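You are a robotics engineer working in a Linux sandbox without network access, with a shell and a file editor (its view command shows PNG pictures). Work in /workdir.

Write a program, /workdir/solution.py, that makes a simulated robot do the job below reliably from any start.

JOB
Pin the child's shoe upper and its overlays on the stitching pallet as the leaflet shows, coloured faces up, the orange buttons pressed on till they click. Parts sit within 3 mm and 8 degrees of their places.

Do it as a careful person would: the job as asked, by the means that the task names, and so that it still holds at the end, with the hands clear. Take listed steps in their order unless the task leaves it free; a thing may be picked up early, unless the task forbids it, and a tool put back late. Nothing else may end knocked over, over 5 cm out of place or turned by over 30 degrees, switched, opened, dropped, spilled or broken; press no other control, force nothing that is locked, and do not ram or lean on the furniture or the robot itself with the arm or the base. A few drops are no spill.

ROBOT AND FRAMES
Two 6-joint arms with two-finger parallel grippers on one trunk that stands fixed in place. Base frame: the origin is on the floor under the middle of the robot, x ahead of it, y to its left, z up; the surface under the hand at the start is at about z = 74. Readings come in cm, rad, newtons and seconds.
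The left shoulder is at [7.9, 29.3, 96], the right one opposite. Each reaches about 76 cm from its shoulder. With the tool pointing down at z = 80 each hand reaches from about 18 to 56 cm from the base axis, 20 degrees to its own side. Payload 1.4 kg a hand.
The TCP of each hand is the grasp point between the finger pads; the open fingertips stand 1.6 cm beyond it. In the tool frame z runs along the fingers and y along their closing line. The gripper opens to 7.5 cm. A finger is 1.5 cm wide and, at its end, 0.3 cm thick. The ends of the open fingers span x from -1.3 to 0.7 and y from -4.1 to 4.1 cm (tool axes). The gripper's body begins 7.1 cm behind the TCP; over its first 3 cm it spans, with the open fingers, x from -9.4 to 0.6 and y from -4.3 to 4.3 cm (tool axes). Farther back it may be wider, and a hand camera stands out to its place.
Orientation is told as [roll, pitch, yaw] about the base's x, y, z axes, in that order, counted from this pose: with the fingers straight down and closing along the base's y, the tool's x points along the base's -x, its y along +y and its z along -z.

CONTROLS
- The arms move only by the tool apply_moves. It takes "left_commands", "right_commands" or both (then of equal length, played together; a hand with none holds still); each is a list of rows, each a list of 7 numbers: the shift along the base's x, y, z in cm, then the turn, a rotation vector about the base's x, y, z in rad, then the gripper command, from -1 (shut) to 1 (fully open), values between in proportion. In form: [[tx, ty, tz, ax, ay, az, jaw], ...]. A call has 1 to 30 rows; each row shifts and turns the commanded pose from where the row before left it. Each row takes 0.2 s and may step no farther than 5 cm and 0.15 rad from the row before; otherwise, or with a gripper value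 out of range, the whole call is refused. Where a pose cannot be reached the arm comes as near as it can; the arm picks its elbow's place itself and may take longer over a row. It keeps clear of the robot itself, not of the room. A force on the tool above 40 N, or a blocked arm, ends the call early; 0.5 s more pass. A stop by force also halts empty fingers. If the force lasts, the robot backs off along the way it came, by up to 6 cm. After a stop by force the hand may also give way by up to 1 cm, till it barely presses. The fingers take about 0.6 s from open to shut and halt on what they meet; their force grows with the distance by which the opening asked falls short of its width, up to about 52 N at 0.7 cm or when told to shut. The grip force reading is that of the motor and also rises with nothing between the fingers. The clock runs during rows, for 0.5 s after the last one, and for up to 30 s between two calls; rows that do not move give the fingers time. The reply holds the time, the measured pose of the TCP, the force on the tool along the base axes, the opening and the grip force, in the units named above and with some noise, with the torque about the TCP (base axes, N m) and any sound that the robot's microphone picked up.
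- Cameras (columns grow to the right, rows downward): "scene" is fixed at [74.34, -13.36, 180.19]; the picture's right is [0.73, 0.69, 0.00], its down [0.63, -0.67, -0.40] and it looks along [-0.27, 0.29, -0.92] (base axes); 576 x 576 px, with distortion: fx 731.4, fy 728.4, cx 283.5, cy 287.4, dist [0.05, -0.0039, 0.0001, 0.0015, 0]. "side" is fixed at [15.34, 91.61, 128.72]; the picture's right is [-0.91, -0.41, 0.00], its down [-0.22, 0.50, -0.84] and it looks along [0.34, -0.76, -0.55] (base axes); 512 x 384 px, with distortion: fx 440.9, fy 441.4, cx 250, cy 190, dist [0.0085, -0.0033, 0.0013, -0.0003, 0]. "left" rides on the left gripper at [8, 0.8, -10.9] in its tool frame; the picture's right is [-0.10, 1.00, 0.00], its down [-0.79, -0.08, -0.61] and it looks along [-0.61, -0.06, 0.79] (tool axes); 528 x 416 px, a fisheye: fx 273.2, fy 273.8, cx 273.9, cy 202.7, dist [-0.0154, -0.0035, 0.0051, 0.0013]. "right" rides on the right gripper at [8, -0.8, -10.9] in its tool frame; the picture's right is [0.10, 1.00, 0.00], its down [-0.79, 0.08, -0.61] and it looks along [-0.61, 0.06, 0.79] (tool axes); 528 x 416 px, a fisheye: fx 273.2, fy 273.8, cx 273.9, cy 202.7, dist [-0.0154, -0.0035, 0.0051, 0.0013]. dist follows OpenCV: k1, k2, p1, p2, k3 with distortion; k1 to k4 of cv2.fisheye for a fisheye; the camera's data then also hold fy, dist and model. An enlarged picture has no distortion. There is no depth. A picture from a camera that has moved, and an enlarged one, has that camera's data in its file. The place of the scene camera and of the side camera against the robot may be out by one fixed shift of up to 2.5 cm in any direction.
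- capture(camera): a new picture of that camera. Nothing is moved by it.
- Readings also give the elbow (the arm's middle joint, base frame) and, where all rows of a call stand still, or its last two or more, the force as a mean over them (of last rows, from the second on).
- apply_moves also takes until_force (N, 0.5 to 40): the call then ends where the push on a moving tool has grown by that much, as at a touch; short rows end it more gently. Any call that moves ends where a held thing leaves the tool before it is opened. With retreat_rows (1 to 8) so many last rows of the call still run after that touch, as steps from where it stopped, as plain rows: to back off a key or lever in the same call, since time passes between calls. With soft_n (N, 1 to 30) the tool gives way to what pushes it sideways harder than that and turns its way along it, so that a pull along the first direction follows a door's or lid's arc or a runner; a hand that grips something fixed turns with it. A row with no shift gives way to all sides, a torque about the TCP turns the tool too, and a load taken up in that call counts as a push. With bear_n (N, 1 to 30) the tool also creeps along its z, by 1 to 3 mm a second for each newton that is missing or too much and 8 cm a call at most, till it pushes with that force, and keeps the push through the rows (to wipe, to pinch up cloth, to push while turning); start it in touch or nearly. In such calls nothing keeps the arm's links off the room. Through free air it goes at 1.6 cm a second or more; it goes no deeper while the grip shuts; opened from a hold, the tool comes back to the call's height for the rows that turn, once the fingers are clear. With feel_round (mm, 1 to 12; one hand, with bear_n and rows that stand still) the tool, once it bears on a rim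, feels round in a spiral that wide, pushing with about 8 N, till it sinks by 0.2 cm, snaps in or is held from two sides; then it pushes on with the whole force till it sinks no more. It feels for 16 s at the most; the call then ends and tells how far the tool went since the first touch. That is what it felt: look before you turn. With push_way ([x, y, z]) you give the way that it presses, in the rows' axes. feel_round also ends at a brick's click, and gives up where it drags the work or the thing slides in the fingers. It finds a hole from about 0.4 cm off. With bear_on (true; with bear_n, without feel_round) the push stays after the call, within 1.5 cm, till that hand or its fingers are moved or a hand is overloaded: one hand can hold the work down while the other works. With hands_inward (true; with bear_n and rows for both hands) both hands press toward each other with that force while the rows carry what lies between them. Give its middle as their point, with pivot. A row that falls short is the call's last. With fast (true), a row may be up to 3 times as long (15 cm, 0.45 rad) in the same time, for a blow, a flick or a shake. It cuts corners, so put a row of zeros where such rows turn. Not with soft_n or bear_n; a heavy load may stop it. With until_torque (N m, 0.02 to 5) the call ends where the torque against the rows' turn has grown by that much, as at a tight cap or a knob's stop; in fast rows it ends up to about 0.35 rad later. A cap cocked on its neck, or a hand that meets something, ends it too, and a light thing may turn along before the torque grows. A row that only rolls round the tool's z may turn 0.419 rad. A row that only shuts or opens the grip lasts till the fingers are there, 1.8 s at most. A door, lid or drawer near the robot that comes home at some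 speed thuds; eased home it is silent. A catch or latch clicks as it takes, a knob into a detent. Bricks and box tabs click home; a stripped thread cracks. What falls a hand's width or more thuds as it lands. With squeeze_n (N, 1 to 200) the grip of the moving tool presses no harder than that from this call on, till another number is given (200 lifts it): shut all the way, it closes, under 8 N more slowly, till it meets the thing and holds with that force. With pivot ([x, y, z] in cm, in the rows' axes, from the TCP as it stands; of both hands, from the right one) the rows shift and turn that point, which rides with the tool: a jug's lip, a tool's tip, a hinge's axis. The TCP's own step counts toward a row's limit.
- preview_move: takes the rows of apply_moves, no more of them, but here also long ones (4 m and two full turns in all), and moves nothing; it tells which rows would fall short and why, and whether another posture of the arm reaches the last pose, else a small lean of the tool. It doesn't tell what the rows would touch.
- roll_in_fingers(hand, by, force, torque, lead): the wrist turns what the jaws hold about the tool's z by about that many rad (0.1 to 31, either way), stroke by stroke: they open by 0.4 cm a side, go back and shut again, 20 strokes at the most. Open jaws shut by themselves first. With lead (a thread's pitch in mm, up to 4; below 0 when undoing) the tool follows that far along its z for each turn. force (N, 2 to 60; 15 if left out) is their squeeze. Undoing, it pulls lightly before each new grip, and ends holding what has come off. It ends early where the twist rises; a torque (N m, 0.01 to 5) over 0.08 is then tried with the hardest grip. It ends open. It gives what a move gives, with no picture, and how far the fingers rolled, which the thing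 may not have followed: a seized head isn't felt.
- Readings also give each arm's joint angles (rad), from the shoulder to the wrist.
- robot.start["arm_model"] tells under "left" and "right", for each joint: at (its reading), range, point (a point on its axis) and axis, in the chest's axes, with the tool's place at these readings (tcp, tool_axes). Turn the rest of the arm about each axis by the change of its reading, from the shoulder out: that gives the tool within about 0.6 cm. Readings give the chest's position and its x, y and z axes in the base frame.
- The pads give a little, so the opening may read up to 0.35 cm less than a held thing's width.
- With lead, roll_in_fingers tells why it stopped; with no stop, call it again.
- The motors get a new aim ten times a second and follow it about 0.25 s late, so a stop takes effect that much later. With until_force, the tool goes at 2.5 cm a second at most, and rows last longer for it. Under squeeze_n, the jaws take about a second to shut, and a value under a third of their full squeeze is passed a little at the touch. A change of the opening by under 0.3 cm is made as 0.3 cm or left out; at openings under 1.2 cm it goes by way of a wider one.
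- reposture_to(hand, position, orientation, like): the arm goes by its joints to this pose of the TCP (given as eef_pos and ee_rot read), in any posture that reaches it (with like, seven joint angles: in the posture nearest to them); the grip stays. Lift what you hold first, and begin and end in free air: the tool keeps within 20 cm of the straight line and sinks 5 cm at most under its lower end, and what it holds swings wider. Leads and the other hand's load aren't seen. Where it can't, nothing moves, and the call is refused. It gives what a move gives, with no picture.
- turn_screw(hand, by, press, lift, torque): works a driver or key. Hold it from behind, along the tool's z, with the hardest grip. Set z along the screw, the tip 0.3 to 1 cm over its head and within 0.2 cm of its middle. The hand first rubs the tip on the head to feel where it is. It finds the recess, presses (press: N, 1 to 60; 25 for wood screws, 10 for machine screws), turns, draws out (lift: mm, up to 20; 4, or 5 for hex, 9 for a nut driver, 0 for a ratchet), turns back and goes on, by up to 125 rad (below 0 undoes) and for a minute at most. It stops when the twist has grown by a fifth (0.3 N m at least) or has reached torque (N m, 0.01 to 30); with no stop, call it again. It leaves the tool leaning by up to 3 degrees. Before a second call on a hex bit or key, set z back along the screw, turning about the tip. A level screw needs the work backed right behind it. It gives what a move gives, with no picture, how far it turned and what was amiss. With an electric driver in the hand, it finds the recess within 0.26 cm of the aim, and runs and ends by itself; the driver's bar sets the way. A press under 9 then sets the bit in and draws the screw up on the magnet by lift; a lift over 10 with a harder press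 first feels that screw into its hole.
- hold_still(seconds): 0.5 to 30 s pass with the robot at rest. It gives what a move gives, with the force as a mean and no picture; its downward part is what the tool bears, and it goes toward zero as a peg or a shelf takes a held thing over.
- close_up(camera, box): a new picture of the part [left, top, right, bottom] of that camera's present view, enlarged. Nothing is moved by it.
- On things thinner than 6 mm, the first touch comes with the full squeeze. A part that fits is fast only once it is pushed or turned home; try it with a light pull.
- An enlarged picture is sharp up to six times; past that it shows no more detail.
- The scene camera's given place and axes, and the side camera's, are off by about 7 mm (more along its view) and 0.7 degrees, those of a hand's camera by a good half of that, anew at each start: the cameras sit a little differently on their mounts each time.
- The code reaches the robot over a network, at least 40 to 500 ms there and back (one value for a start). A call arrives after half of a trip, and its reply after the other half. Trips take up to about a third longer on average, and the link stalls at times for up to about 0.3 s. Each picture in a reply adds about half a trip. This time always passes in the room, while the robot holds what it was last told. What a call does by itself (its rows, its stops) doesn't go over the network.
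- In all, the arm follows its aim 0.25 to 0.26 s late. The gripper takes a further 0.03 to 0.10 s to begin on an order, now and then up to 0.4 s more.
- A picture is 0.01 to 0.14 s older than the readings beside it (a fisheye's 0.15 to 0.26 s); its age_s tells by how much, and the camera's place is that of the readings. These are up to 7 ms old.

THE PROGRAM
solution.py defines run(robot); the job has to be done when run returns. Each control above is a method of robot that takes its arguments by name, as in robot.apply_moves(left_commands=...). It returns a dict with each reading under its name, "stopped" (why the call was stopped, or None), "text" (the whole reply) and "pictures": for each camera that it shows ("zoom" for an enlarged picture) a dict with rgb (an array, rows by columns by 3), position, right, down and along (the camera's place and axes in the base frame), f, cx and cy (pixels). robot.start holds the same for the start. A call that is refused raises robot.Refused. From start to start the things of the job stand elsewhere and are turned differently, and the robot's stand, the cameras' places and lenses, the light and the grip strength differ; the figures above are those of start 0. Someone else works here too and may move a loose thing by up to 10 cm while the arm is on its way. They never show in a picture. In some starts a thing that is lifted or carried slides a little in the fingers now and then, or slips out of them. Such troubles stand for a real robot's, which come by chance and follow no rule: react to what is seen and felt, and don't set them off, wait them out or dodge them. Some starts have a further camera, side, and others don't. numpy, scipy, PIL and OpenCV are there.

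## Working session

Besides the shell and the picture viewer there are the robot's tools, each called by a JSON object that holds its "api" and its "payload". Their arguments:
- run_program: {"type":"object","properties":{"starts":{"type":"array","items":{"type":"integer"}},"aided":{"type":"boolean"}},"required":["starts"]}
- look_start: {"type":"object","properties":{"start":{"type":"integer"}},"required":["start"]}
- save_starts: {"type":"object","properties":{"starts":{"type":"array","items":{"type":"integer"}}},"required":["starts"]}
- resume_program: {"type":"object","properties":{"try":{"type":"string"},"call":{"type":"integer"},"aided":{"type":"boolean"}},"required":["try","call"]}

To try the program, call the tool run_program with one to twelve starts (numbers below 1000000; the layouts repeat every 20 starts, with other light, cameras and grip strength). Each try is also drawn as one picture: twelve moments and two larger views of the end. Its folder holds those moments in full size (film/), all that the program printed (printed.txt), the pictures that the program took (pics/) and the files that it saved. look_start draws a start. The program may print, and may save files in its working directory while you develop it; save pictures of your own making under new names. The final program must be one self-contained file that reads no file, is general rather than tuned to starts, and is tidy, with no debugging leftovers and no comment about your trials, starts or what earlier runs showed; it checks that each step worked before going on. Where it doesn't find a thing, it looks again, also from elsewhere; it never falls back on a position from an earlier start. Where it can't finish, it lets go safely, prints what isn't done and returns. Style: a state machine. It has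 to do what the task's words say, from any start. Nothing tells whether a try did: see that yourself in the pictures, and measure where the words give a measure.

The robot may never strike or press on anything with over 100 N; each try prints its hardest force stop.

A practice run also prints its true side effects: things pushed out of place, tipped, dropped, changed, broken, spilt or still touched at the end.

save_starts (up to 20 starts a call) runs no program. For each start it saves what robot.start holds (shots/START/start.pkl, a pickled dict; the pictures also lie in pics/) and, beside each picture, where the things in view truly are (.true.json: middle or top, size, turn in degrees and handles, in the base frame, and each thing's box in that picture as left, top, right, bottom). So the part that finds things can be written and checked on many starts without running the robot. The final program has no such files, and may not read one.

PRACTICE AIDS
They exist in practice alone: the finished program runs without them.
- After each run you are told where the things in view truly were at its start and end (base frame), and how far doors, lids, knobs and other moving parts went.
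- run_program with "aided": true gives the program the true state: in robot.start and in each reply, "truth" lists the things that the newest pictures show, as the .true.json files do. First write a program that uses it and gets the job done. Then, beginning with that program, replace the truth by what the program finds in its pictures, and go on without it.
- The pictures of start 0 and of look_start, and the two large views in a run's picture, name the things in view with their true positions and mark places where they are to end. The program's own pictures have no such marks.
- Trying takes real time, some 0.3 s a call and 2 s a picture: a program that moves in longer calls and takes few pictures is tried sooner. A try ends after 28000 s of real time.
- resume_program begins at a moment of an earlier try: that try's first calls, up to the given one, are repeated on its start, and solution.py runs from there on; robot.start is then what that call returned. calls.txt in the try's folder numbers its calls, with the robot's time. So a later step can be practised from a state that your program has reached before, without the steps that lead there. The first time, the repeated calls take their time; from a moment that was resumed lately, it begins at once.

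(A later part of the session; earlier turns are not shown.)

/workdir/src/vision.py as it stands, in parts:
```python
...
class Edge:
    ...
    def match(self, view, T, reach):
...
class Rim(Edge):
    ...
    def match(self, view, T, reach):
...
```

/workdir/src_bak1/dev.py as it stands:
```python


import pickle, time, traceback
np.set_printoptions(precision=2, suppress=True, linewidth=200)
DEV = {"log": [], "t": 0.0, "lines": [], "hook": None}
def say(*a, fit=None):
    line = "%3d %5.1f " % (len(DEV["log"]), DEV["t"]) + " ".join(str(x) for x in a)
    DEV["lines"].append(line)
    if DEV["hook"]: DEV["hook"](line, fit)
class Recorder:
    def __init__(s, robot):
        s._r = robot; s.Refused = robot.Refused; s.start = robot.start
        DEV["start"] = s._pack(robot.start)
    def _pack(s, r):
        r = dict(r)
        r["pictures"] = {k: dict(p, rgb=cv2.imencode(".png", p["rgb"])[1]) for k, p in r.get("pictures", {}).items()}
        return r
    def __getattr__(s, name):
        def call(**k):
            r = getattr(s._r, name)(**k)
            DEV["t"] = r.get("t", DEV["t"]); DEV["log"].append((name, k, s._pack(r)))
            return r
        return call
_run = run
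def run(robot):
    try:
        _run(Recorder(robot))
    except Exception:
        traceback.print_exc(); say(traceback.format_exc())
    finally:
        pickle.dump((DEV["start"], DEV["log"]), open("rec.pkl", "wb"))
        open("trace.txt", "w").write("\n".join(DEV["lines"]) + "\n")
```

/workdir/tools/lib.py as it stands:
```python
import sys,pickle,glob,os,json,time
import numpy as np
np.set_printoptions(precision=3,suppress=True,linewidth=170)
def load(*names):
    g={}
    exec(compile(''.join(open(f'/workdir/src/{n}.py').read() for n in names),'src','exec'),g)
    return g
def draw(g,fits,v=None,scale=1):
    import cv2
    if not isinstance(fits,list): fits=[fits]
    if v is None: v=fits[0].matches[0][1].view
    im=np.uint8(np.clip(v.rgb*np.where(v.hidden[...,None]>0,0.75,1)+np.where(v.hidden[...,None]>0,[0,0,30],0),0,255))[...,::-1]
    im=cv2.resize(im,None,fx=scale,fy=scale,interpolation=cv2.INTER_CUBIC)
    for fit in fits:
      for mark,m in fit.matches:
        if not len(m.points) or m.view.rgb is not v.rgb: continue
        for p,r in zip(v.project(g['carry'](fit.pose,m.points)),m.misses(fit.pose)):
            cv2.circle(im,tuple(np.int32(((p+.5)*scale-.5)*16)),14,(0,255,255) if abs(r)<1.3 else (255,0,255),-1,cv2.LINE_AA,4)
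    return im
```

{"api": "run_program", "payload": {"starts": [9,4,1,0,12,6], "aided": true}}

```text
start 9: the program ran to its end; ended at 859 s after 735 calls; force stops 0; side effects: none; picture: runs/009_start9/film.png
truly, at the start (base frame, cm): stitching pallet middle [44.0, 6.0, 75.2], turned -89.0 degrees; mesh vamp middle [41.2, 31.0, 75.9], turned -83.0 degrees; toe cap middle [49.4, -19.1, 75.7], turned -87.0 degrees; eyestay middle [36.1, -19.7, 75.7], turned 3.0 degrees; side panel middle [41.6, -15.1, 75.7], turned 93.0 degrees; eyestay middle [31.1, -19.9, 75.7], turned 3.0 degrees; side panel middle [42.0, -23.9, 75.7], turned -87.0 degrees; clamp button middle [55.7, 21.4, 74.6], turned -13.0 degrees; clamp button middle [26.8, 21.8, 74.6], turned -107.0 degrees; clamp button middle [28.7, -4.7, 74.6], turned -115.0 degrees; overlay board middle [40.6, -19.5, 74.8], turned -87.0 degrees; last heel middle [35.5, -34.0, 77.0], turned -98.0 degrees; instep block middle [49.3, -34.1, 75.3], turned -84.0 degrees; vamp rest middle [40.7, 31.0, 74.8], turned -83.0 degrees; last thimble middle [33.0, -51.2, 77.3], turned -90.0 degrees; parts block middle [33.0, -54.0, 76.1], turned -90.0 degrees
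truly, at the end (base frame, cm): stitching pallet middle [42.2, 1.0, 75.5], turned -125.0 degrees; mesh vamp middle [42.7, 0.8, 75.4], turned -125.0 degrees; toe cap middle [37.6, 4.3, 75.7], turned -125.0 degrees; eyestay middle [43.4, -3.1, 75.8], turned -121.0 degrees; side panel middle [49.9, 3.7, 75.7], turned 64.0 degrees; eyestay middle [46.6, 1.5, 75.7], turned 51.0 degrees; side panel middle [42.4, -7.0, 75.9], turned -132.0 degrees; clamp button middle [50.4, 4.7, 76.5], turned -93.0 degrees; clamp button middle [36.3, 5.2, 76.5], turned -67.0 degrees; clamp button middle [41.7, -7.9, 76.7], turned 137.0 degrees; thumb screw middle [33.0, -56.8, 77.3], turned -90.0 degrees; last thimble middle [33.0, -51.2, 77.3], turned -90.0 degrees; parts block middle [33.0, -54.0, 76.1], turned -90.0 degrees; stud block middle [42.5, 56.0, 74.7], turned -90.0 degrees; last heel middle [35.5, -34.0, 77.0], turned -98.0 degrees; short stud middle [47.5, 53.4, 75.8], turned -90.0 degrees
lay was stopped: stopped in row 5 (right hand): the held thing left the tool; the commanded pose is now the measured one

start 4: the program ran to its end; ended at 1007 s after 811 calls; force stops 0; side effects: none; picture: runs/009_start4/film.png
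truly, at the start (base frame, cm): stitching pallet middle [45.4, 12.2, 75.2], turned -92.0 degrees; mesh vamp middle [50.7, 38.4, 75.9], turned -83.0 degrees; toe cap middle [54.9, -13.0, 75.7], turned -86.0 degrees; eyestay middle [41.7, -14.0, 75.7], turned 4.0 degrees; side panel middle [47.0, -9.2, 75.7], turned 94.0 degrees; eyestay middle [36.7, -14.4, 75.7], turned 4.0 degrees; side panel middle [47.7, -18.0, 75.7], turned -86.0 degrees; clamp button middle [35.1, 32.7, 74.6], turned 22.0 degrees; clamp button middle [31.1, 27.5, 74.6], turned -60.0 degrees; clamp button middle [29.8, 8.7, 74.6], turned 81.0 degrees; last heel middle [35.5, -29.0, 77.0], turned -98.0 degrees; overlay board middle [46.2, -13.7, 74.8], turned -86.0 degrees; instep block middle [49.3, -29.1, 75.3], turned -84.0 degrees; last thimble middle [33.0, -46.2, 77.3], turned -90.0 degrees; parts block middle [33.0, -49.0, 76.1], turned -90.0 degrees; thumb screw middle [33.0, -51.8, 77.3], turned -90.0 degrees
truly, at the end (base frame, cm): stitching pallet middle [51.7, 13.0, 75.2], turned -78.0 degrees; mesh vamp middle [52.1, 13.2, 75.2], turned -78.0 degrees; toe cap middle [46.0, 11.9, 75.5], turned -78.0 degrees; eyestay middle [55.5, 11.0, 75.5], turned 106.0 degrees; side panel middle [55.1, 20.5, 75.5], turned 110.0 degrees; eyestay middle [54.4, 16.5, 75.5], turned 98.0 degrees; side panel middle [57.7, 7.6, 75.5], turned -85.0 degrees; clamp button middle [54.7, 21.5, 76.3], turned -72.0 degrees; clamp button middle [44.7, 11.5, 76.3], turned -154.0 degrees; clamp button middle [57.9, 6.5, 76.3], turned 138.0 degrees; thumb screw middle [33.0, -51.8, 77.3], turned -90.0 degrees; last thimble middle [33.0, -46.2, 77.3], turned -90.0 degrees; parts block middle [33.0, -49.0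, 76.1], turned -90.0 degrees; cleat middle [32.5, 58.4, 75.7], turned -90.0 degrees; short stud middle [32.5, 63.6, 75.8], turned -90.0 degrees; short stud middle [37.5, 58.4, 75.8], turned -90.0 degrees

start 1: the program ran to its end; ended at 1149 s after 814 calls; force stops 0; side effects: none; picture: runs/009_start1/film.png
truly, at the start (base frame, cm): stitching pallet middle [53.6, 6.2, 75.2], turned -88.0 degrees; mesh vamp middle [49.8, 34.5, 75.9], turned -80.0 degrees; toe cap middle [60.5, -16.9, 75.7], turned -92.0 degrees; eyestay middle [47.3, -16.4, 75.7], turned -2.0 degrees; side panel middle [53.2, -12.2, 75.7], turned 88.0 degrees; eyestay middle [42.3, -16.2, 75.7], turned -2.0 degrees; side panel middle [52.9, -21.0, 75.7], turned -92.0 degrees; clamp button middle [38.1, 1.6, 74.6], turned 103.0 degrees; clamp button middle [37.8, -4.7, 74.6], turned -99.0 degrees; clamp button middle [35.9, 27.5, 74.6], turned 147.0 degrees; cleat middle [42.5, 53.4, 75.7], turned -90.0 degrees; short stud middle [42.5, 58.6, 75.8], turned -90.0 degrees; short stud middle [47.5, 53.4, 75.8], turned -90.0 degrees; cleat middle [47.5, 58.6, 75.7], turned -90.0 degrees; last heel middle [45.5, -34.0, 77.0], turned -98.0 degrees; cleat middle [52.5, 53.4, 75.7], turned -90.0 degrees
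truly, at the end (base frame, cm): stitching pallet middle [52.6, 7.4, 75.2], turned -80.0 degrees; mesh vamp middle [53.1, 7.4, 75.2], turned -80.0 degrees; toe cap middle [46.9, 6.4, 75.5], turned -80.0 degrees; eyestay middle [56.3, 5.1, 75.5], turned -76.0 degrees; side panel middle [56.2, 14.7, 75.5], turned 108.0 degrees; eyestay middle [55.4, 10.8, 75.5], turned 95.0 degrees; side panel middle [58.5, 1.7, 75.5], turned -87.0 degrees; clamp button middle [38.1, 1.6, 74.6], turned 103.0 degrees; clamp button middle [55.9, 15.7, 76.3], turned -58.0 degrees; clamp button middle [45.5, 6.2, 76.3], turned -163.0 degrees; thumb screw middle [43.0, -56.8, 77.3], turned -90.0 degrees; last thimble middle [43.0, -51.2, 77.3], turned -90.0 degrees; parts block middle [43.0, -54.0, 76.1], turned -90.0 degrees; cleat middle [42.5, 53.4, 75.7], turned -90.0 degrees; short stud middle [42.5, 58.6, 75.8], turned -90.0 degrees
align was stopped: stopped in row 5 (left hand): the held thing left the tool; the commanded pose is now the measured one
align was stopped: stopped in row 4 (left hand): the held thing left the tool; the commanded pose is now the measured one
Not done: the button is not pinned.
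Not done: the button is not pinned.

start 0: the program ran to its end; ended at 911 s after 731 calls; force stops 0; side effects: none; picture: runs/009_start0/film.png
truly, at the start (base frame, cm): stitching pallet middle [46.1, 23.2, 75.2], turned -90.0 degrees; mesh vamp middle [49.4, 48.4, 75.9], turned -96.0 degrees; toe cap middle [58.6, -0.8, 75.7], turned -91.0 degrees; eyestay middle [45.3, -0.6, 75.7], turned -1.0 degrees; side panel middle [51.1, 3.7, 75.7], turned 89.0 degrees; eyestay middle [40.3, -0.5, 75.7], turned -1.0 degrees; side panel middle [50.9, -5.1, 75.7], turned -91.0 degrees; clamp button middle [36.3, 49.6, 74.6], turned 86.0 degrees; clamp button middle [33.6, 0.9, 74.6], turned -170.0 degrees; clamp button middle [32.4, 6.6, 74.6], turned -66.0 degrees; thumb screw middle [38.0, -41.8, 77.3], turned -90.0 degrees; last thimble middle [38.0, -36.2, 77.3], turned -90.0 degrees; parts block middle [38.0, -39.0, 76.1], turned -90.0 degrees; last forepart middle [45.5, -59.2, 76.2], turned -86.0 degrees; overlay board middle [49.8, -0.7, 74.8], turned -91.0 degrees; last stand middle [52.5, -39.0, 75.7], turned -180.0 degrees
truly, at the end (base frame, cm): stitching pallet middle [46.3, 24.2, 75.2], turned -90.0 degrees; mesh vamp middle [46.8, 24.2, 75.2], turned -90.0 degrees; toe cap middle [40.6, 24.1, 75.5], turned -90.0 degrees; eyestay middle [49.7, 21.4, 75.5], turned 94.0 degrees; side panel middle [51.1, 30.7, 75.5], turned 98.0 degrees; eyestay middle [49.6, 27.0, 75.5], turned 86.0 degrees; side panel middle [51.1, 17.6, 75.5], turned -100.0 degrees; clamp button middle [39.1, 24.2, 76.3], turned 42.0 degrees; clamp button middle [51.0, 16.6, 76.3], turned 175.0 degrees; clamp button middle [50.9, 31.8, 76.3], turned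 -82.0 degrees; cleat middle [37.5, 68.4, 75.7], turned -90.0 degrees; short stud middle [37.5, 73.6, 75.8], turned -90.0 degrees; short stud middle [42.5, 68.4, 75.8], turned -90.0 degrees; thumb screw middle [38.0, -41.8, 77.3], turned -90.0 degrees; cleat middle [42.5, 73.6, 75.7], turned -90.0 degrees; parts block middle [38.0, -39.0, 76.1], turned -90.0 degrees

start 12: the program ran to its end; ended at 463 s after 265 calls; force stops 0; side effects: none; picture: runs/009_start12/film.png
truly, at the start (base frame, cm): stitching pallet middle [54.0, 12.4, 75.2], turned 95.0 degrees; mesh vamp middle [52.1, 40.6, 75.9], turned -97.0 degrees; toe cap middle [58.6, -13.9, 75.7], turned -89.0 degrees; eyestay middle [45.4, -14.2, 75.7], turned 1.0 degrees; side panel middle [51.0, -9.7, 75.7], turned 91.0 degrees; eyestay middle [40.4, -14.3, 75.7], turned 1.0 degrees; side panel middle [51.2, -18.5, 75.7], turned -89.0 degrees; clamp button middle [31.4, 13.5, 74.6], turned -23.0 degrees; clamp button middle [32.5, 21.0, 74.6], turned -78.0 degrees; clamp button middle [37.4, 18.2, 74.6], turned 88.0 degrees; last heel middle [40.5, -29.0, 77.0], turned -98.0 degrees; overlay board middle [49.9, -14.1, 74.8], turned -89.0 degrees; instep block middle [54.3, -29.1, 75.3], turned -84.0 degrees; last thimble middle [38.0, -46.2, 77.3], turned -90.0 degrees; vamp rest middle [51.6, 40.7, 74.8], turned -97.0 degrees; parts block middle [38.0, -49.0, 76.1], turned -90.0 degrees
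truly, at the end (base frame, cm): stitching pallet middle [54.2, 12.5, 75.2], turned 95.0 degrees; mesh vamp middle [53.8, 12.5, 75.2], turned 95.0 degrees; toe cap middle [61.9, 13.7, 76.4], turned 75.0 degrees; eyestay middle [45.3, -14.2, 75.7], turned 1.0 degrees; side panel middle [50.9, -9.7, 75.7], turned 91.0 degrees; eyestay middle [40.3, -14.3, 75.7], turned 1.0 degrees; side panel middle [51.1, -18.5, 75.7], turned -89.0 degrees; clamp button middle [31.4, 13.5, 74.6], turned -23.0 degrees; clamp button middle [32.5, 21.0, 74.6], turned -78.0 degrees; clamp button middle [37.4, 18.2, 74.6], turned 88.0 degrees; thumb screw middle [38.0, -51.8, 77.3], turned -90.0 degrees; cleat middle [37.5, 58.4, 75.7], turned -90.0 degrees; last thimble middle [38.0, -46.2, 77.3], turned -90.0 degrees; parts block middle [38.0, -49.0, 76.1], turned -90.0 degrees; short stud middle [42.5, 58.4, 75.8], turned -90.0 degrees; cleat middle [42.5, 63.6, 75.7], turned -90.0 degrees
Not done: the toe cap is not pinned.
Not done: the eyestay is not pinned.
Not done: the eyestay is not pinned.
Not done: the side panel is not pinned.
Not done: the side panel is not pinned.
Not done: the button is not pinned.
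Not done: the button is not pinned.
Not done: the button is not pinned.

start 6: the program ran to its end; ended at 787 s after 722 calls; force stops 1, the hardest at 40 N; side effects: none; picture: runs/009_start6/film.png
truly, at the start (base frame, cm): stitching pallet middle [43.6, 10.9, 75.2], turned -89.0 degrees; mesh vamp middle [36.2, 37.6, 75.9], turned -92.0 degrees; toe cap middle [55.5, -12.7, 75.7], turned -85.0 degrees; eyestay middle [42.3, -13.8, 75.7], turned 5.0 degrees; side panel middle [47.6, -9.0, 75.7], turned 95.0 degrees; eyestay middle [37.3, -14.3, 75.7], turned 5.0 degrees; side panel middle [48.3, -17.7, 75.7], turned -85.0 degrees; clamp button middle [27.4, 19.2, 74.6], turned 126.0 degrees; clamp button middle [25.3, -5.3, 74.6], turned -2.0 degrees; clamp button middle [59.0, 7.8, 74.6], turned -18.0 degrees; last heel middle [35.5, -29.0, 77.0], turned -98.0 degrees; cleat middle [32.5, 58.4, 75.7], turned -90.0 degrees; short stud middle [37.5, 58.4, 75.8], turned -90.0 degrees; cleat middle [42.5, 58.4, 75.7], turned -90.0 degrees; vamp rest middle [35.7, 37.6, 74.8], turned -92.0 degrees; short stud middle [32.5, 63.6, 75.8], turned -90.0 degrees
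truly, at the end (base frame, cm): stitching pallet middle [43.6, 10.8, 75.2], turned -89.0 degrees; mesh vamp middle [44.1, 10.9, 75.2], turned -89.0 degrees; toe cap middle [37.8, 10.7, 75.5], turned -89.0 degrees; eyestay middle [47.0, 8.1, 75.5], turned 95.0 degrees; side panel middle [48.3, 17.5, 75.5], turned 98.0 degrees; eyestay middle [46.9, 13.8, 75.5], turned 87.0 degrees; side panel middle [48.5, 4.4, 75.5], turned -97.0 degrees; clamp button middle [36.4, 10.7, 76.3], turned -157.0 degrees; clamp button middle [48.1, 18.6, 76.3], turned 15.0 degrees; clamp button middle [48.4, 3.3, 76.3], turned -62.0 degrees; cleat middle [32.5, 58.4, 75.7], turned -90.0 degrees; thumb screw middle [33.0, -51.8, 77.3], turned -90.0 degrees; short stud middle [32.5, 63.6, 75.8], turned -90.0 degrees; last thimble middle [33.0, -46.2, 77.3], turned -90.0 degrees; parts block middle [33.0, -49.0, 76.1], turned -90.0 degrees; short stud middle [37.5, 58.4, 75.8], turned -90.0 degrees
align was stopped: stopped in row 6 (right hand): the held thing left the tool; the commanded pose is now the measured one
```

```bash
cd /workdir
cat > tools/sum.py <<'E'
# one line per cycle
import sys,re
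for run in sys.argv[1:]:
    print('==',run); cur=''; n=0
    for l in open(f'/workdir/runs/{run}/trace.txt'):
        m=re.match(r'\s*(\d+)\s+([\d.]+) (.*)',l)
        if not m: continue
        c,t,x=m.groups(); x=x.strip()
        if x.startswith('move'):
            if cur: print(cur)
            w=x.split(); cur='%s %s'%(c,re.sub(r'\s+',' ',x[5:]).replace(' lean ','').replace('width','w').replace('cost','c').replace('True','').replace('False','REST'))
            cur=re.sub(r'(\d)\.\d+(?=[ \]])',lambda m:m.group(0)[:3],cur)
        elif x in('pinch','align','lower','press','release','lay','put_back','let_go','scan','finish','fetch','inspect','tamp','upend','push'): cur+=' '+x[:3].upper(); n=0
        elif x.startswith('miss') or x.startswith('at grip'): cur+='.'
        elif x.startswith('STOPPED'): cur+=' STOP@'+c
        elif x.startswith('PINNED'): cur+=' ok'
        elif x.startswith('Traceback'): cur+=' CRASH'
    print(cur)
E
python3 tools/sum.py 009_start{9,4,1,0,12,6}; grep -A14 pressed runs/009_start0/trace.txt | head -40 | cut -c1-250
```

```text
== 009_start9
 SCA
17 vamp left10 w 6.7 c 1.4 [40.3 31.2] -> [43.2 5.5]  PIN. ALI..... PUT LAY LET SCA
61 vamp left10 w 6.7 c 1.4 [40.0 31.0] -> [43.2 5.5]  PIN. ALI PUT LAY LET SCA
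90 vamp left10 w 6.7 c 1.4 [40.0 31.1 ] -> [43.2 5.5]  PIN. ALI PUT LAY LET SCA
119 vamp left10 w 6.7 c 1.4 [40.1 31.1] -> [43.2 5.5]  PIN. ALI... LOW. REL. ok
150 toe cap right10 w 3.1 c 1.9 [ 47.1 -19.6] -> [36.0 5.4]  PIN. ALI.... LOW. REL. ok
186 eyestay right20 w 1.8 c 2.8 [ 35.0 -20.3] -> [46.5 2.7]  PIN. ALI.... LOW. REL. ok
221 eyestay left28 w 1.8 c 3.3 [ 29.9 -20.6] -> [46.5 8.3]  PIN. ALI...... LOW. REL. ok
263 side panel right20 w 4.2 c 2.6 [ 40.9 -24.4] -> [48.1 -1. ]  PIN. ALI... LOW. REL. ok
294 side panel left36 w 4.2 c 8.0 [ 40.7 -15.5] -> [48. 12.1]  PIN. ALI.... LOW. ALI... LOW. ALI...... LOW. ALI.... LOW. ALI.. LOW. PUT LAY LET
394 side panel left36 w 4.2 c 7.4 [ 41.3 -15.1 ] -> [48. 12.1]  PIN. LET
410 side panel left36 w 4.2 c 7.1 [ 41.3 -14.2 ] -> [48. 12.1]  PIN. ALI.... LOW. REL. ok
451 button left0 w 2.0 c 1.5 [25.9 21.3] -> [36.0 5.4]  PIN. ALI.... LOW. PRE REL. ok
489 button left20 w 2.0 c 2.0 [55.1 20.8] -> [47.8 13.2]  PIN. ALI... LOW. PRE REL. ok
526 button right20 w 2.0 c 2.2 [27.7 -5.2] -> [47.9 -2.0]  PIN LET
538 button right20 w 2.0 c 2.1 [24.0 0.5] -> [47.9 -2.0]  PIN. ALI...... LOW. PRE REL. PIN LET
591 button right20 w 2.0 c 2.3 [47.8 -2.1] -> [47.9 -2.0]  PIN. ALI.. LOW. PRE REL. PIN. ALI... LOW. PRE REL
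654 button right20 w 2.0 c 2.1 [45.5 -4.2] -> [45.6 -4.1 ]  PIN. ALI......... PUT LAY STOP@700 LET
706 button left28 w 2.0 c 3.9 [41.7 -8.4] -> [41.9 -8.4]  PIN. ALI. LOW. PRE REL. ok FIN
== 009_start4
14 vamp left10 w 6.7 c 1.4 [49.7 37.5] -> [44.6 11.3]  PIN. ALI..... LOW. REL. ok
51 toe cap right20 w 3.1 c 3.7 [ 52.7 -13.8] -> [37.4 11.5]  PIN. ALI... LOW. REL. ok
84 eyestay left20 w 1.8 c 2.6 [ 35.9 -15.1] -> [48.0 14.0]  PIN. ALI.... LOW. REL. ok
119 eyestay left28 w 1.8 c 3.8 [ 40.9 -14.8] -> [47.8 8.4]  PIN. ALI.... LOW. REL. ok
155 side panel left28 w 4.2 c 4.3 [46.2 -9.9] -> [49.6 17.7]  PIN. ALI... LOW. ALI..... LOW. ALI... LOW. ALI.... LOW. ALI...... LOW. PUT LAY LET
259 side panel left28 w 4.2 c 5.7 [ 46.6 -10.2] -> [49.6 17.7]  PIN. ALI..... LOW. ALI.... LOW. ALI... LOW. ALI... LOW. ALI....... LOW. PUT LAY LET
375 side panel right28 w 4.2 c 6.1 [ 46.7 -18.6] -> [49.2 4.6]  PIN. ALI....... LOW. ALI... LOW. REL. ok SCA
470 side panel right28 w 4.2 c 9.5 [ 46.8 -10.5] -> [27. 2.2] REST PIN LET SCA
518 side panel right28 w 4.2 c 9.6 [ 46.8 -10.5] -> [27. -0.7] REST PIN. LAY LET
540 side panel left10 w 4.2 c 1.6 [29.6 -0.2] -> [49.6 17.7]  PIN. ALI..... LOW. ALI....... LOW. REL. ok
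603 button left0 w 2.0 c 1.4 [30.4 26.6] -> [37.3 11.5]  PIN. ALI..... LOW. PRE REL. ok
649 button left0 w 2.0 c 1.6 [34.5 31.7] -> [49.4 18.8]  PIN. ALI....... LOW. ALI...... LOW. ALI... LOW. ALI........ LOW. ALI.... LOW. PRE REL. ok
769 button left20 w 2.0 c 2.3 [29.2 7.8] -> [49.0 3.5]  PIN. ALI.... LOW. ALI. LOW. PRE REL. ok FIN
== 009_start1
14 vamp left20 w 6.7 c 2.2 [51.0 35.7] -> [54.8 7.6]  PIN. ALI... LOW. REL. ok
45 toe cap right28 w 3.2 c 6.6 [ 60.5 -15.2] -> [47.6 7.4]  PIN. ALI.... LOW. ALI.... LOW. REL. ok
96 eyestay left36 w 1.8 c 7.4 [ 43.7 -14.7] -> [58.1 10.5]  PIN. ALI... LOW. ALI... LOW. REL. ok
140 eyestay right36 w 1.8 c 8.7 [ 48.8 -14.9] -> [58.2 4.9]  PIN. ALI... LOW. REL. ok
179 side panel right36 w 4.2 c 8.9 [ 54.0 -19.3] -> [59.8 1.2 ]  PIN. ALI......... LOW. ALI.... LOW. ALI...... LOW. ALI....... LOW. ALI....... LOW. PUT LAY LET
317 side panel right36 w 4.2 c 9.2 [ 54.3 -19.2] -> [59.9 1.2 ]  PIN. ALI....... LOW. ALI....... LOW. ALI..... LOW. ALI.... LOW. ALI....... LOW. PUT LAY LET
446 side panel right36 w 4.2 c 8.9 [ 54.8 -19.1] -> [59.9 1.2]  PIN. ALI... LOW. REL. ok
478 side panel right20 w 4.2 c 10.8 [ 54.6 -10.7] -> [38. 8.2] REST PIN. LAY LET
501 side panel left28 w 4.2 c 3.5 [38.2 8.3] -> [59.5 14.3]  PIN LET
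512 side panel left28 w 4.2 c 3.7 [37.2 16.0] -> [59.5 14.3]  PIN. ALI... LOW. REL. ok
545 button left0 w 2.0 c 1.7 [37.5 28.8] -> [47.6 7.4]  PIN. ALI... LOW. PRE REL. ok
579 button left20 w 2.0 c 3.0 [39.4 -3.1] -> [59.3 15.4]  PIN. ALI..... LOW. ALI......... STOP@639 LET
647 button left28 w 2.0 c 4.3 [58.7 16.4 ] -> [58.3 16.4]  PIN. ALI.... STOP@674 LET
682 button left28 w 2.0 c 5.7 [57.8 17.0] -> [57.4 17.1]  PIN LET
694 button left28 w 2.0 c 5.7 [57.8 17.0] -> [57.4 17.1]  PIN LET
706 button left28 w 2.0 c 5.7 [57.8 17.0] -> [57.4 17.1]  PIN LET
719 button left28 w 2.0 c 5.7 [57.8 17.0] -> [57.4 17.1]  PIN LET
731 button left28 w 2.0 c 5.1 [57.8 17.0] -> [57.4 17.1]  PIN LET
744 button left28 w 2.0 c 5.1 [57.8 17.0] -> [57.4 17.1]  PIN LET
756 button left28 w 2.0 c 5.7 [57.8 17.0] -> [57.4 17.1]  PIN LET
769 button left28 w 2.0 c 5.1 [57.8 17.0] -> [57.4 17.1]  PIN LET
781 button left28 w 2.0 c 5.7 [57.8 17.0] -> [57.4 17.1]  PIN LET
794 button left28 w 2.0 c 5.1 [57.8 17.0] -> [57.4 17.1]  PIN LET
807 button left28 w 2.0 c 5.7 [57.8 17.0] -> [57.4 17.1]  PIN FIN
== 009_start0
20 vamp left10 w 6.8 c 1.5 [49.7 48.0] -> [46.7 22.8]  PIN. ALI...... LOW. REL. ok
63 toe cap left41 w 3.1 c 15.4 [58.0 -1.6] -> [39.5 22.8]  PIN. ALI.......... LOW. ALI.......... LOW. ALI... LOW. ALI.......... LOW. ALI......... LOW. PUT LAY LET
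234 toe cap right41 w 3.2 c 15.8 [58.2 -4.2] -> [ 32.4 -11.1 ] REST PIN. LAY LET
256 toe cap left20 w 3.1 c 2.2 [ 31.6 -11.5] -> [39.5 22.8]  PIN. ALI... LOW. REL. ok
292 eyestay left10 w 1.8 c 1.5 [41.0 -1.2] -> [50.1 25.6]  PIN LET
304 eyestay left10 w 1.8 c 1.5 [41.0 -1.2] -> [50.1 25.6]  PIN. ALI.... LOW. REL. ok
341 eyestay left20 w 1.8 c 2.0 [46.1 -1.3] -> [50.1 20.0]  PIN. ALI.... LOW. REL. ok
376 side panel left20 w 4.2 c 2.3 [51.9 2.9] -> [51.6 29.4]  PIN. ALI... LOW. ALI... LOW. ALI.... LOW. ALI..... LOW. ALI.... LOW. PUT LAY LET
472 side panel left20 w 4.2 c 2.1 [51.6 3.3] -> [51.6 29.4]  PIN. ALI..... LOW. REL. ok
509 side panel left28 w 4.2 c 3.9 [51.8 -5.9] -> [51.6 16.2]  PIN. ALI... LOW. ALI.... LOW. ALI.. LOW. ALI..... LOW. ALI.. LOW. PUT LAY LET
597 side panel left28 w 4.2 c 4.8 [52.4 -6.0] -> [51.6 16.2]  PIN. ALI... LOW. REL. ok
631 button left10 w 2.0 c 1.3 [37.2 48.8] -> [39.5 22.8]  PIN. ALI... LOW. PRE REL. ok
665 button left10 w 2.0 c 1.5 [33.2 5.8] -> [51.4 30.5]  PIN. ALI... LOW. PRE REL. ok
698 button left10 w 2.0 c 1.6 [34.4 0.1] -> [51.4 15.2]  PIN. ALI... LOW. PRE REL. ok FIN
== 009_start12
 SCA
19 vamp left10 w 6.8 c 9.2 [53.6 39.5] -> [53.6 39.5] REST PIN. LAY LET SCA
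50 vamp left20 w 6.8 c 2.4 [55.9 39.6] -> [54.5 11.1]  PIN. ALI... LOW. REL. ok
84 toe cap right28 w 3.2 c 17.7 [ 57.4 -15.3] -> [35.6 -2.3] REST PIN. LAY LET
106 toe cap left28 w 3.1 c 8.5 [35.5 -2.4] -> [61.7 11.7]  PIN. LET
129 toe cap left28 w 3.1 c 7.9 [37.5 -1.7 ] -> [61.7 11.7]  PIN. ALI LET
149 toe cap left28 w 2.6 c 8.8 [61.9 11.4] -> [61.7 11.7]  PIN. LET
163 toe cap left28 w 2.6 c 10.3 [62.0 11.6 ] -> [61.7 11.7]  PIN LET
174 toe cap left28 w 2.6 c 10.3 [62.0 11.6 ] -> [61.7 11.7]  PIN LET
185 toe cap left28 w 2.6 c 10.3 [62.0 11.6 ] -> [61.7 11.7]  PIN. LET
202 toe cap left36 w 3.1 c 14.6 [62.5 11.7] -> [61.8 11.7]  PIN. LET
216 toe cap left36 w 1.9 c 16.3 [61.9 11.5] -> [61.8 11.8 ]  PIN. LET SCA FIN
== 009_start6
14 vamp left10 w 6.7 c 1.3 [38.1 36.5] -> [45.9 9.7]  PIN. ALI... LOW. REL. ok
45 toe cap right20 w 3.1 c 3.0 [ 56.0 -14.0] -> [38.7 9.6]  PIN. ALI.... LOW. ALI........ LOW. ALI.. LOW. ALI.... LOW. ALI.... LOW. PUT LAY LET
149 toe cap right20 w 3.1 c 2.8 [ 55.4 -13.8] -> [38.7 9.6]  PIN. ALI. STOP@164 LET
171 toe cap left0 w 3.1 c 1.3 [38.8 9.3] -> [38.7 9.6]  PIN. ALI... LOW. REL. ok
203 eyestay left20 w 1.8 c 2.3 [ 38.9 -15.3] -> [49.2 12.6]  PIN. ALI... LOW. REL. ok
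235 eyestay left28 w 1.8 c 3.5 [ 43.9 -14.8] -> [49.3 7.0]  PIN LET
248 eyestay left28 w 1.8 c 3.5 [ 43.9 -14.8] -> [49.3 7.0]  PIN. ALI... LOW. REL. ok
281 side panel right28 w 4.2 c 3.9 [ 49.9 -19.0] -> [50.9 3.2]  PIN. ALI..... LOW. ALI..... LOW. ALI.... LOW. ALI... LOW. ALI... LOW. PUT LAY LET
380 side panel left28 w 4.2 c 3.9 [ 49.2 -10.1] -> [50.7 16.4]  PIN. ALI... LOW. ALI... LOW. ALI... LOW. ALI.. LOW. ALI.... LOW. PUT LAY LET
466 side panel left28 w 4.2 c 3.9 [ 49.3 -10.1] -> [50.7 16.4]  PIN. ALI....... LOW. ALI..... LOW. REL. ok
528 side panel right28 w 4.2 c 3.9 [ 50.6 -18.0] -> [50.9 3.2]  PIN. ALI.... LOW. ALI.... LOW. ALI.... LOW. ALI.... LOW. ALI... LOW. REL. ok
623 button left0 w 2.0 c 1.4 [29.7 18.2] -> [38.7 9.6]  PIN. ALI... LOW. PRE REL. ok
658 button left10 w 2.0 c 1.4 [27.4 -6.1] -> [50.5 17.5]  PIN. ALI... LOW. PRE REL. ok
692 button left28 w 2.0 c 3.3 [61.2 6.6] -> [50.7 2.1]  PIN. ALI.. LOW. PRE REL. ok FIN
656 813.2  pressed [ 0.    0.   -0.32] [-0.14 -0.08 -0.  ] t: 813.2
left_eef_pos: [39.12, 23.07, 77.19]
left_ee_rot: [-0.019, -0.035, -0.291]
left_force: [-3.1, -0.2, 15.2]
left_mean force: [-0.93, 0.12, 12.36]
left_torque: [-0.03, -0.01, -0.05]
left_finger_gap: 1.87
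left_finger_force: 51.5
left_joint angles: [0.206, 0.641, 0.0, 1.848, 0.62, 1.55, -0.086]
left_elbow: [23.41, 26.4, 117.21]
right_eef_pos: [7.77, -55.79, 100.05]
right_ee_rot: [-0.124, -0.071, -0.862]
right_force: [0.1, -0.8, 0.2]
right_mean force: [0.1, -0.22, -0.25]
right_torque: [0.01, 0.01, 0.03]
--
690 855.7  pressed [ 0.   -0.03 -0.29] [ 0.   -0.    0.11] t: 855.7
left_eef_pos: [50.96, 31.08, 77.58]
left_ee_rot: [0.028, -0.211, -0.822]
left_force: [-0.3, -0.7, 12.6]
left_mean force: [-0.81, 0.18, 10.9]
left_torque: [-0.06, 0.16, -0.06]
left_finger_gap: 1.87
left_finger_force: 51.9
left_joint angles: [-0.003, 0.836, 0.0, 1.456, 0.684, 1.435, -0.812]
left_elbow: [27.6, 30.1, 113.68]
right_eef_pos: [7.77, -55.79, 100.05]
right_ee_rot: [-0.124, -0.071, -0.862]
right_force: [0.4, -0.2, 0.2]
right_mean force: [0.09, -0.15, -0.2]
right_torque: [-0.02, 0.01, -0.01]
--
726 901.1  pressed [ 0.    0.04 -0.32] [-0.13 -0.01  0.11] t: 901.1
left_eef_pos: [51.05, 16.53, 77.15]
left_ee_rot: [0.01, -0.197, -1.077]
left_force: [-0.6, 0.1, 10.0]
left_mean force: [-1.1, -0.33, 8.82]
left_torque: [-0.07, 0.14, -0.01]
left_finger_gap: 1.87
left_finger_force: 51.8
```

```bash
cd /workdir && cat > tools/tr.sh <<'E'
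#!/bin/bash
# tr.sh RUN from to [grep]
awk -v a=$2 -v b=$3 '$1+0>=a && $1+0<=b && $2 ~ /^[0-9.]+$/ {$2=""; print}' /workdir/runs/$1/trace.txt | grep -E "${4:-.}" | sed 's/\[ /[/g; s/ \]/]/g' | cut -c1-170
E
chmod +x tools/tr.sh; grep -h -A22 pressed runs/009_start{0,6,9}/trace.txt | grep -v -E "^(left|right)_|^chest" | cut -c1-200 | head -24; tools/tr.sh 009_start4 155 215
```

```text
656 813.2  pressed [ 0.    0.   -0.32] [-0.14 -0.08 -0.  ] t: 813.2
left joints allow a turn about the tool's z of: [1.92, -2.269]
heard: snap
--
690 855.7  pressed [ 0.   -0.03 -0.29] [ 0.   -0.    0.11] t: 855.7
left joints allow a turn about the tool's z of: [1.222, -2.967]
heard: snap
--
726 901.1  pressed [ 0.    0.04 -0.32] [-0.13 -0.01  0.11] t: 901.1
left joints allow a turn about the tool's z of: [1.222, -2.967]
heard: snap
--
648 696.9  pressed [-0.06 -0.12 -0.42] [-0.68  0.41 -0.4 ] t: 696.9
left joints allow a turn about the tool's z of: [3.491, -0.698]
heard: snap
--
683 737.8  pressed [ 0.03 -0.02 -0.35] [ 0.04 -0.12  0.02] t: 737.8
left joints allow a turn about the tool's z of: [1.571, -2.618]
heard: snap
--
717 778.0  pressed [-0.04 -0.02 -0.36] [-0.15  0.03 -0.06] t: 778.0
left joints allow a turn about the tool's z of: [1.571, -2.618]
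heard: snap
--
155  spot side panel [46.21 -9.99 74.89] 4 0.96 0.97
155  plan
155  move side panel left lean 28 width 4.2 cost 4.3 [46.21 -9.99] -> [49.64 17.74] True
155  reach
159  spot side panel [45.92 -10.3 76.09] 3 0.96 0.80
159  pinch
162  part [45.84 -10.32 76.04] tilt [0.2 0.5] moved [-0.08 -0.03 -0.06] [(216, 220), (14, 24)] doubt 0.007
163  at grip [-0.04 0.21 -0.78] [1.6, -1.7, 0.4]
164  gap 4.11 16.8 width 4.2
167  part [45.24 -10.03 77.66] tilt [1. -0.2] moved [-0.52 0.22 -0.24] [(122, 125), (16, 24)] doubt 0.033
167  bring
168  align
170  part [49.89 17.83 78.5] tilt [-0.3 0.] moved [0.06 0.01 -0.04] [(117, 124), (15, 24)] doubt 0.030
170  pallet [44.37 11.71 74.81] [(48, 48), (19, 20)] doubt 0.014
170  miss [0.08 0.32] mean [0.09 0.29] z 3.42 3.45
173  part [49.84 17.41 77.52] tilt [-0.3 -0.1] moved [-0.02 0. 0.02] [(116, 124), (16, 24)] doubt 0.031
173  pallet [44.61 11.27 75.] [(48, 48), (12, 12)] doubt 0.016
173  miss [0.13 0.01] mean [0.13 0.01] z 2.32 2.32
176  part [49.81 17.68 76.86] tilt [0.2 -0.1] moved [-0.07 0. 0.04] [(120, 126), (16, 24)] doubt 0.033
176  pallet [44.61 11.39 74.99] [(53, 53), (12, 12)] doubt 0.015
176  miss [-0.02 -0.03] mean [-0.02 -0.02] z 1.66 1.67
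176  lower
177  force [0.2, -0.7, 5.3] None [0.09 -0.03 0.73]
179  part [49.9 17.57 76.78] tilt [-0.1 -0.1] moved [-0.01 -0. 0.01] [(117, 122), (18, 24)] doubt 0.033
179  pallet [44.6 11.29 74.96] [(53, 53), (12, 12)] doubt 0.015
179  miss [-0.01 0.08] mean [-0.01 0.08] z 1.62 1.63
180  align
182  part [49.71 17.61 77.62] tilt [0. -0.1] moved [0.11 0. -0.06] [(121, 125), (15, 24)] doubt 0.029
182  pallet [44.57 11.23 75.13] [(46, 46), (12, 12)] doubt 0.016
182  miss [-0.1 -0.1] mean [-0.1 -0.1] z 2.3 2.31
185  part [49.68 17.62 76.88] tilt [0.6 -0.1] moved [-0.1 -0.01 0.06] [(118, 124), (16, 24)] doubt 0.034
185  pallet [44.62 11.38 74.92] [(54, 54), (11, 12)] doubt 0.016
185  miss [0.04 -0.18] mean [0.03 -0.17] z 1.74 1.74
188  part [50.07 17.56 76.77] tilt [-0.3 -0.] moved [0.06 0. -0.04] [(113, 125), (17, 24)] doubt 0.031
188  pallet [44.57 11.36 74.99] [(48, 48), (11, 12)] doubt 0.015
188  miss [0.06 0.28] mean [0.06 0.28] z 1.59 1.59
191  part [49.57 17.61 76.99] tilt [0.2 0.3] moved [-0.04 -0.01 0.02] [(118, 125), (17, 24)] doubt 0.037
191  pallet [44.6 11.32 74.99] [(53, 53), (12, 12)] doubt 0.015
191  miss [-0.01 -0.25] mean [-0.01 -0.25] z 1.79 1.8
194  part [49.78 17.47 76.83] tilt [-0.2 -0.2] moved [0.02 0.01 -0.01] [(116, 125), (16, 24)] doubt 0.035
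194  pallet [44.59 11.29 75.02] [(54, 54), (12, 12)] doubt 0.015
194  miss [0.1 -0.03] mean [0.09 -0.03] z 1.6 1.6
194  lower
195  force [-4.0, 0.7, 5.8] None [0.05 -0.02 0.68]
197  part [49.88 17.58 76.72] tilt [-0.4 -0.2] moved [0. 0.01 0.] [(114, 125), (17, 24)] doubt 0.033
197  pallet [44.63 11.37 74.93] [(53, 53), (10, 12)] doubt 0.015
197  miss [0.06 0.05] mean [0.06 0.04] z 1.59 1.6
198  align
200  part [49.56 17.41 77.57] tilt [-0.1 -0.3] moved [0. -0. -0.] [(118, 125), (16, 24)] doubt 0.033
200  pallet [44.53 11.12 75.12] [(46, 46), (12, 12)] doubt 0.017
200  miss [-0.02 -0.21] mean [-0.02 -0.21] z 2.24 2.25
203  part [50.05 17.52 76.73] tilt [-0.1 0.1] moved [0.03 0.01 -0.02] [(118, 123), (15, 24)] doubt 0.031
203  pallet [44.64 11.48 74.91] [(53, 53), (12, 12)] doubt 0.015
203  miss [0.2 0.19] mean [0.2 0.18] z 1.59 1.6
206  part [49.8 17.46 76.84] tilt [0.2 -0.1] moved [-0.07 -0.01 0.04] [(115, 123), (17, 24)] doubt 0.035
206  pallet [44.6 11.34 75.03] [(55, 55), (12, 12)] doubt 0.015
206  miss [0.15 -0.03] mean [0.15 -0.02] z 1.63 1.63
206  lower
207  force [-0.1, -0.4, 3.0] None [0.08 -0.15 0.73]
209  part [49.9 17.45 76.77] tilt [-0.2 -0.3] moved [-0. 0. 0.] [(120, 124), (18, 24)] doubt 0.030
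209  pallet [44.58 11.34 74.94] [(52, 52), (10, 12)] doubt 0.016
209  miss [0.16 0.11] mean [0.16 0.1] z 1.62 1.63
210  align
212  part [49.64 17.36 77.28] tilt [0.2 -0.3] moved [0.1 0. -0.06] [(113, 125), (14, 24)] doubt 0.030
212  pallet [44.57 11.15 75.11] [(48, 48), (12, 12)] doubt 0.016
212  miss [0.05 -0.19] mean [0.04 -0.18] z 1.95 1.97
215  part [49.94 17.56 76.92] tilt [0. -0.3] moved [-0.04 0. 0.02] [(115, 125), (17, 24)] doubt 0.028
215  pallet [44.65 11.47 74.92] [(47, 47), (12, 12)] doubt 0.015
215  miss [0.18 0.07] mean [0.18 0.07] z 1.8 1.81
```

```bash
cd /workdir && for r in 9 4 1 0 12 6; do echo == $r; grep -E "at grip|move " runs/009_start$r/trace.txt | awk '/move/{s=$4" "$5" "$6" "$7" "$8} /at grip/{$2="";print s, $0}' | sed 's/\[ /[/g; s/at grip//; s/lean //; s/width//' | cut -c1-90 | head -14; done; cat tools/mot2.py
```

```text
== 9
vamp left 10  24   [0.06 0.15 0.01] [0.1, -0.9, 0.9]
vamp left 10  68   [0.06 0.03 -0.02] [0.6, -0.5, 1.0]
vamp left 10  97   [-0.08 0.06 0.07] [0.0, 0.3, 0.7]
vamp left 10  126   [0.04 0.12 -0.1 ] [-0.9, 0.9, 0.7]
toe cap right 10 157   [-0.03 0.05 -0.09] [-0.1, -0.5, 1.1]
eyestay right 20  193   [0.09 -0.06 0.09] [0.2, -0.1, 1.0]
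eyestay left 28  229   [0. -0.03 0.05] [-1.2, 2.0, 1.0]
side panel right 20 270   [-0.13 0.14 -0.11] [1.3, -0.1, 0.1]
side panel left 36 305   [0.02 0.18 -0.08] [-1.2, 1.2, 0.9]
side panel left 36 402   [0.01 0.59 -0.91] [0.3, 0.5, 0.9]
side panel left 36 421   [-0.02 0.1 -0.14] [-0.6, 2.1, 0.4]
button left 0  458   [0.01 0.15 0.13] [0.3, -0.1, 0.2]
button left 20  499   [-0.03 0.08 -0.15] [-7.5, 1.7, 0.3]
button right 20  548   [-0.09 -0.12 0.08] [0.3, -0.6, 0.0]
== 4
vamp left 10  21   [-0.2 0.05 -0.09] [-1.9, -0.6, 0.0]
toe cap right 20 58   [-0.07 0.08 -0.01] [-0.5, -1.0, 0.6]
eyestay left 20  92   [0.01 -0.02 0.07] [-2.3, 3.8, 1.5]
eyestay left 28  127   [0.06 0.02 0.28] [4.8, -4.5, 0.3]
side panel left 28 163   [-0.04 0.21 -0.78] [1.6, -1.7, 0.4]
side panel left 28 276   [0.12 0.05 -0.31] [-1.4, -0.6, 0.3]
side panel right 28 382   [0.1 0.02 -0.04] [0.5, -0.5, 0.2]
side panel right 28 525   [0.01 -0.07 -0.07] [0.1, -0.3, 1.0]
side panel left 10 547   [0.02 0.01 0.2 ] [-0.8, 0.0, 3.5]
button left 0  616   [-0.23 0.11 -0.17] [-1.7, 0.1, 0.5]
button left 0  656   [0.4 0.23 0.14] [0.2, -0.8, 2.0]
button left 20  779   [0.17 -0.17 -0.17] [-1.0, 0.3, 0.2]
== 1
vamp left 20  21   [-0.01 0.08 0.13] [-0.1, -0.3, 1.2]
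toe cap right 28 52   [-0.11 0.1 -0.23] [-8.1, -1.1, 0.8]
eyestay left 36  104   [0.15 0.15 -0.16] [0.8, -1.4, -1.0]
eyestay right 36  153   [-0.1 0.16 -0.05] [-4.7, -0.7, 1.7]
side panel right 36 186   [-0.03 0.05 -0.06] [-0.2, -0.6, 0.1]
side panel right 36 324   [-0.12 -0.05 -0.07] [-1.8, -0.6, 0.4]
side panel right 36 453   [0.01 -0.01 0.09] [-0.7, 0.3, 0.6]
side panel right 20 485   [-0.16 0.04 -0.27] [1.2, 0.1, 0.0]
side panel left 28 519   [0.07 -0.05 0.21] [-1.6, 0.3, 4.5]
button left 0  552   [-0.11 0.24 0.02] [-1.4, 0.8, 0.2]
button left 20  589   [0.1 0.01 -0.23] [-1.7, 1.3, 0.2]
button left 28  657   [-0.04 -0.04 -0.08] [-0.1, -0.1, 1.3]
== 0
vamp left 10  30   [0.1 0.1 0.11] [0.3, 0.0, 1.6]
toe cap left 41 74   [-0.02 0.07 -0.3 ] [-2.0, -0.2, 0.3]
toe cap right 41 241   [-0.22 0.01 -0.44] [0.9, -0.2, 0.4]
toe cap left 20 267   [0.04 0. 0.31] [-1.5, 2.0, 2.2]
eyestay left 10  314   [-0.02 0.21 -0.13] [-0.2, 0.1, 0.6]
eyestay left 20  348   [0.21 -0.02 0.09] [0.3, -0.3, 1.3]
side panel left 20 383   [-0.14 0.19 -0.52] [0.8, -0.8, -1.3]
side panel left 20 479   [-0.11 0.08 -0.01] [-2.4, 1.0, -0.1]
side panel left 28 517   [-0.09 0.31 -0.78] [2.2, -3.4, -0.6]
side panel left 28 605   [-0.04 0.24 -0.32] [2.0, -0.8, 0.1]
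button left 10  638   [0.03 0.14 0.07] [-0.7, -0.1, 0.6]
button left 10  672   [0.24 -0.05 0.06] [-1.2, 0.5, 1.2]
button left 10  708   [0.15 -0.05 0.01] [-1.3, 0.8, 1.4]
== 12
vamp left 10  29   [-0.1 0.04 0.02] [-1.3, 0.1, 1.2]
vamp left 20  60   [-0. -0.04 -0. ] [-0.7, -0.8, 1.7]
toe cap right 28 91   [0.03 -0.01 -0.01] [0.9, 0.3, 1.3]
toe cap left 28 122   [0.06 -0.1 0.38] [-0.2, -0.6, 3.0]
toe cap left 28 136   [-0.08 0.02 0.41] [-0.3, 0.3, 3.6]
toe cap left 28 156   [0.15 -0. 0.09] [0.2, -0.3, 0.9]
toe cap left 28 195   [0.02 0.1 0.02] [-1.5, 0.3, 0.0]
toe cap left 36 209   [0.04 0.07 0.13] [-1.5, 0.4, 0.0]
toe cap left 36 223   [0.21 0.29 0.03] [-1.6, 0.6, 1.5]
== 6
vamp left 10  21   [-0.12 -0.02 -0.04] [-0.3, -1.5, 1.9]
toe cap right 20 52   [-0.17 0.12 -0.34] [1.2, -0.1, 0.1]
toe cap right 20 156   [-0.08 -0.05 -0.1 ] [3.9, 0.0, 1.0]
toe cap left 0 178   [0.04 0.11 0.05] [3.6, -3.3, -1.4]
eyestay left 20  211   [0.09 0.04 0.1 ] [-0.1, 0.0, 0.8]
eyestay left 28  256   [-0.01 0.02 0.25] [1.1, -0.4, -0.4]
side panel right 28 288   [-0.08 -0.06 -0.1 ] [0.5, 0.7, 1.7]
side panel left 28 388   [0.03 0.33 -0.72] [3.4, -3.0, 0.3]
side panel left 28 474   [0.13 0.26 -0.51] [2.2, -2.3, 0.8]
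side panel right 28 535   [-0.17 0. -0.05] [-1.8, -0.6, 0.5]
button left 0  630   [0.1 0.05 0.03] [0.1, 0.7, 0.7]
button left 10  665   [-0.1 0.1 -0.06] [-0.9, -0.2, 1.5]
button left 28  702   [-0.01 0.11 -0.09] [-1.1, 0.1, 0.9]
from lib import *
g=load('kin','vision','shapes','hand'); globals().update(g)
def moves(run):
    st,log=pickle.load(open(f'runs/{run}/rec.pkl','rb'))
    out=[];S={}
    rd=lambda r,k: pose(Rotation.from_euler("xyz",r[k+"_ee_rot"]).as_matrix()@TOOL_DOWN,r[k+"_eef_pos"])
    for k in('left','right'):
        S[k]=dict(ch=Chain(st['arm_model'][k],np.array(st['chest position'])),aim=rd(st,k),read=rd(st,k),q=np.array(st[k+'_joint angles'])[[0,1,3,4,5,6]])
    for i,(name,kw,r) in enumerate(log):
        if name!='apply_moves': continue
        for k in S:
            if k+'_commands' not in kw: continue
            s=S[k]; a=s['aim']
            for row in kw[k+'_commands']: a=pose(turn(row[3:6])@a[:3,:3],a[:3,3]+row[:3])
            n=rd(r,k); q=lambda T:s['ch'].solve(T)[0]; qn=np.array(r[k+'_joint angles'])[[0,1,3,4,5,6]]
            if r['stopped']: a=n
            out.append(dict(i=i+1,side=k,a0=q(s['aim']),a1=q(a),r0=q(s['read']),r1=q(n),j0=s['q'],j1=qn,T=n,A=a,n=len(kw[k+'_commands']),r=r,t=r['t']))
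            s['aim']=a;s['read']=n;s['q']=qn
    return out
if __name__=='__main__':
    M=moves(sys.argv[1]); f=lambda v:' '.join('%5.1f'%x if abs(x)<.1e3 else '%5.0f'%x for x in v*1e3)
    for m in M:
        if int(sys.argv[2])<=m['i']<=int(sys.argv[3]): print('%3d %s n%-2d cmd'%(m['i'],m['side'][0],m['n']),f(m['a1']-m['a0']),'| got',f(m['r1']-m['r0']),'| lag',f(m['a1']-m['r1']))
    print(M[40]['r']['text'])
```

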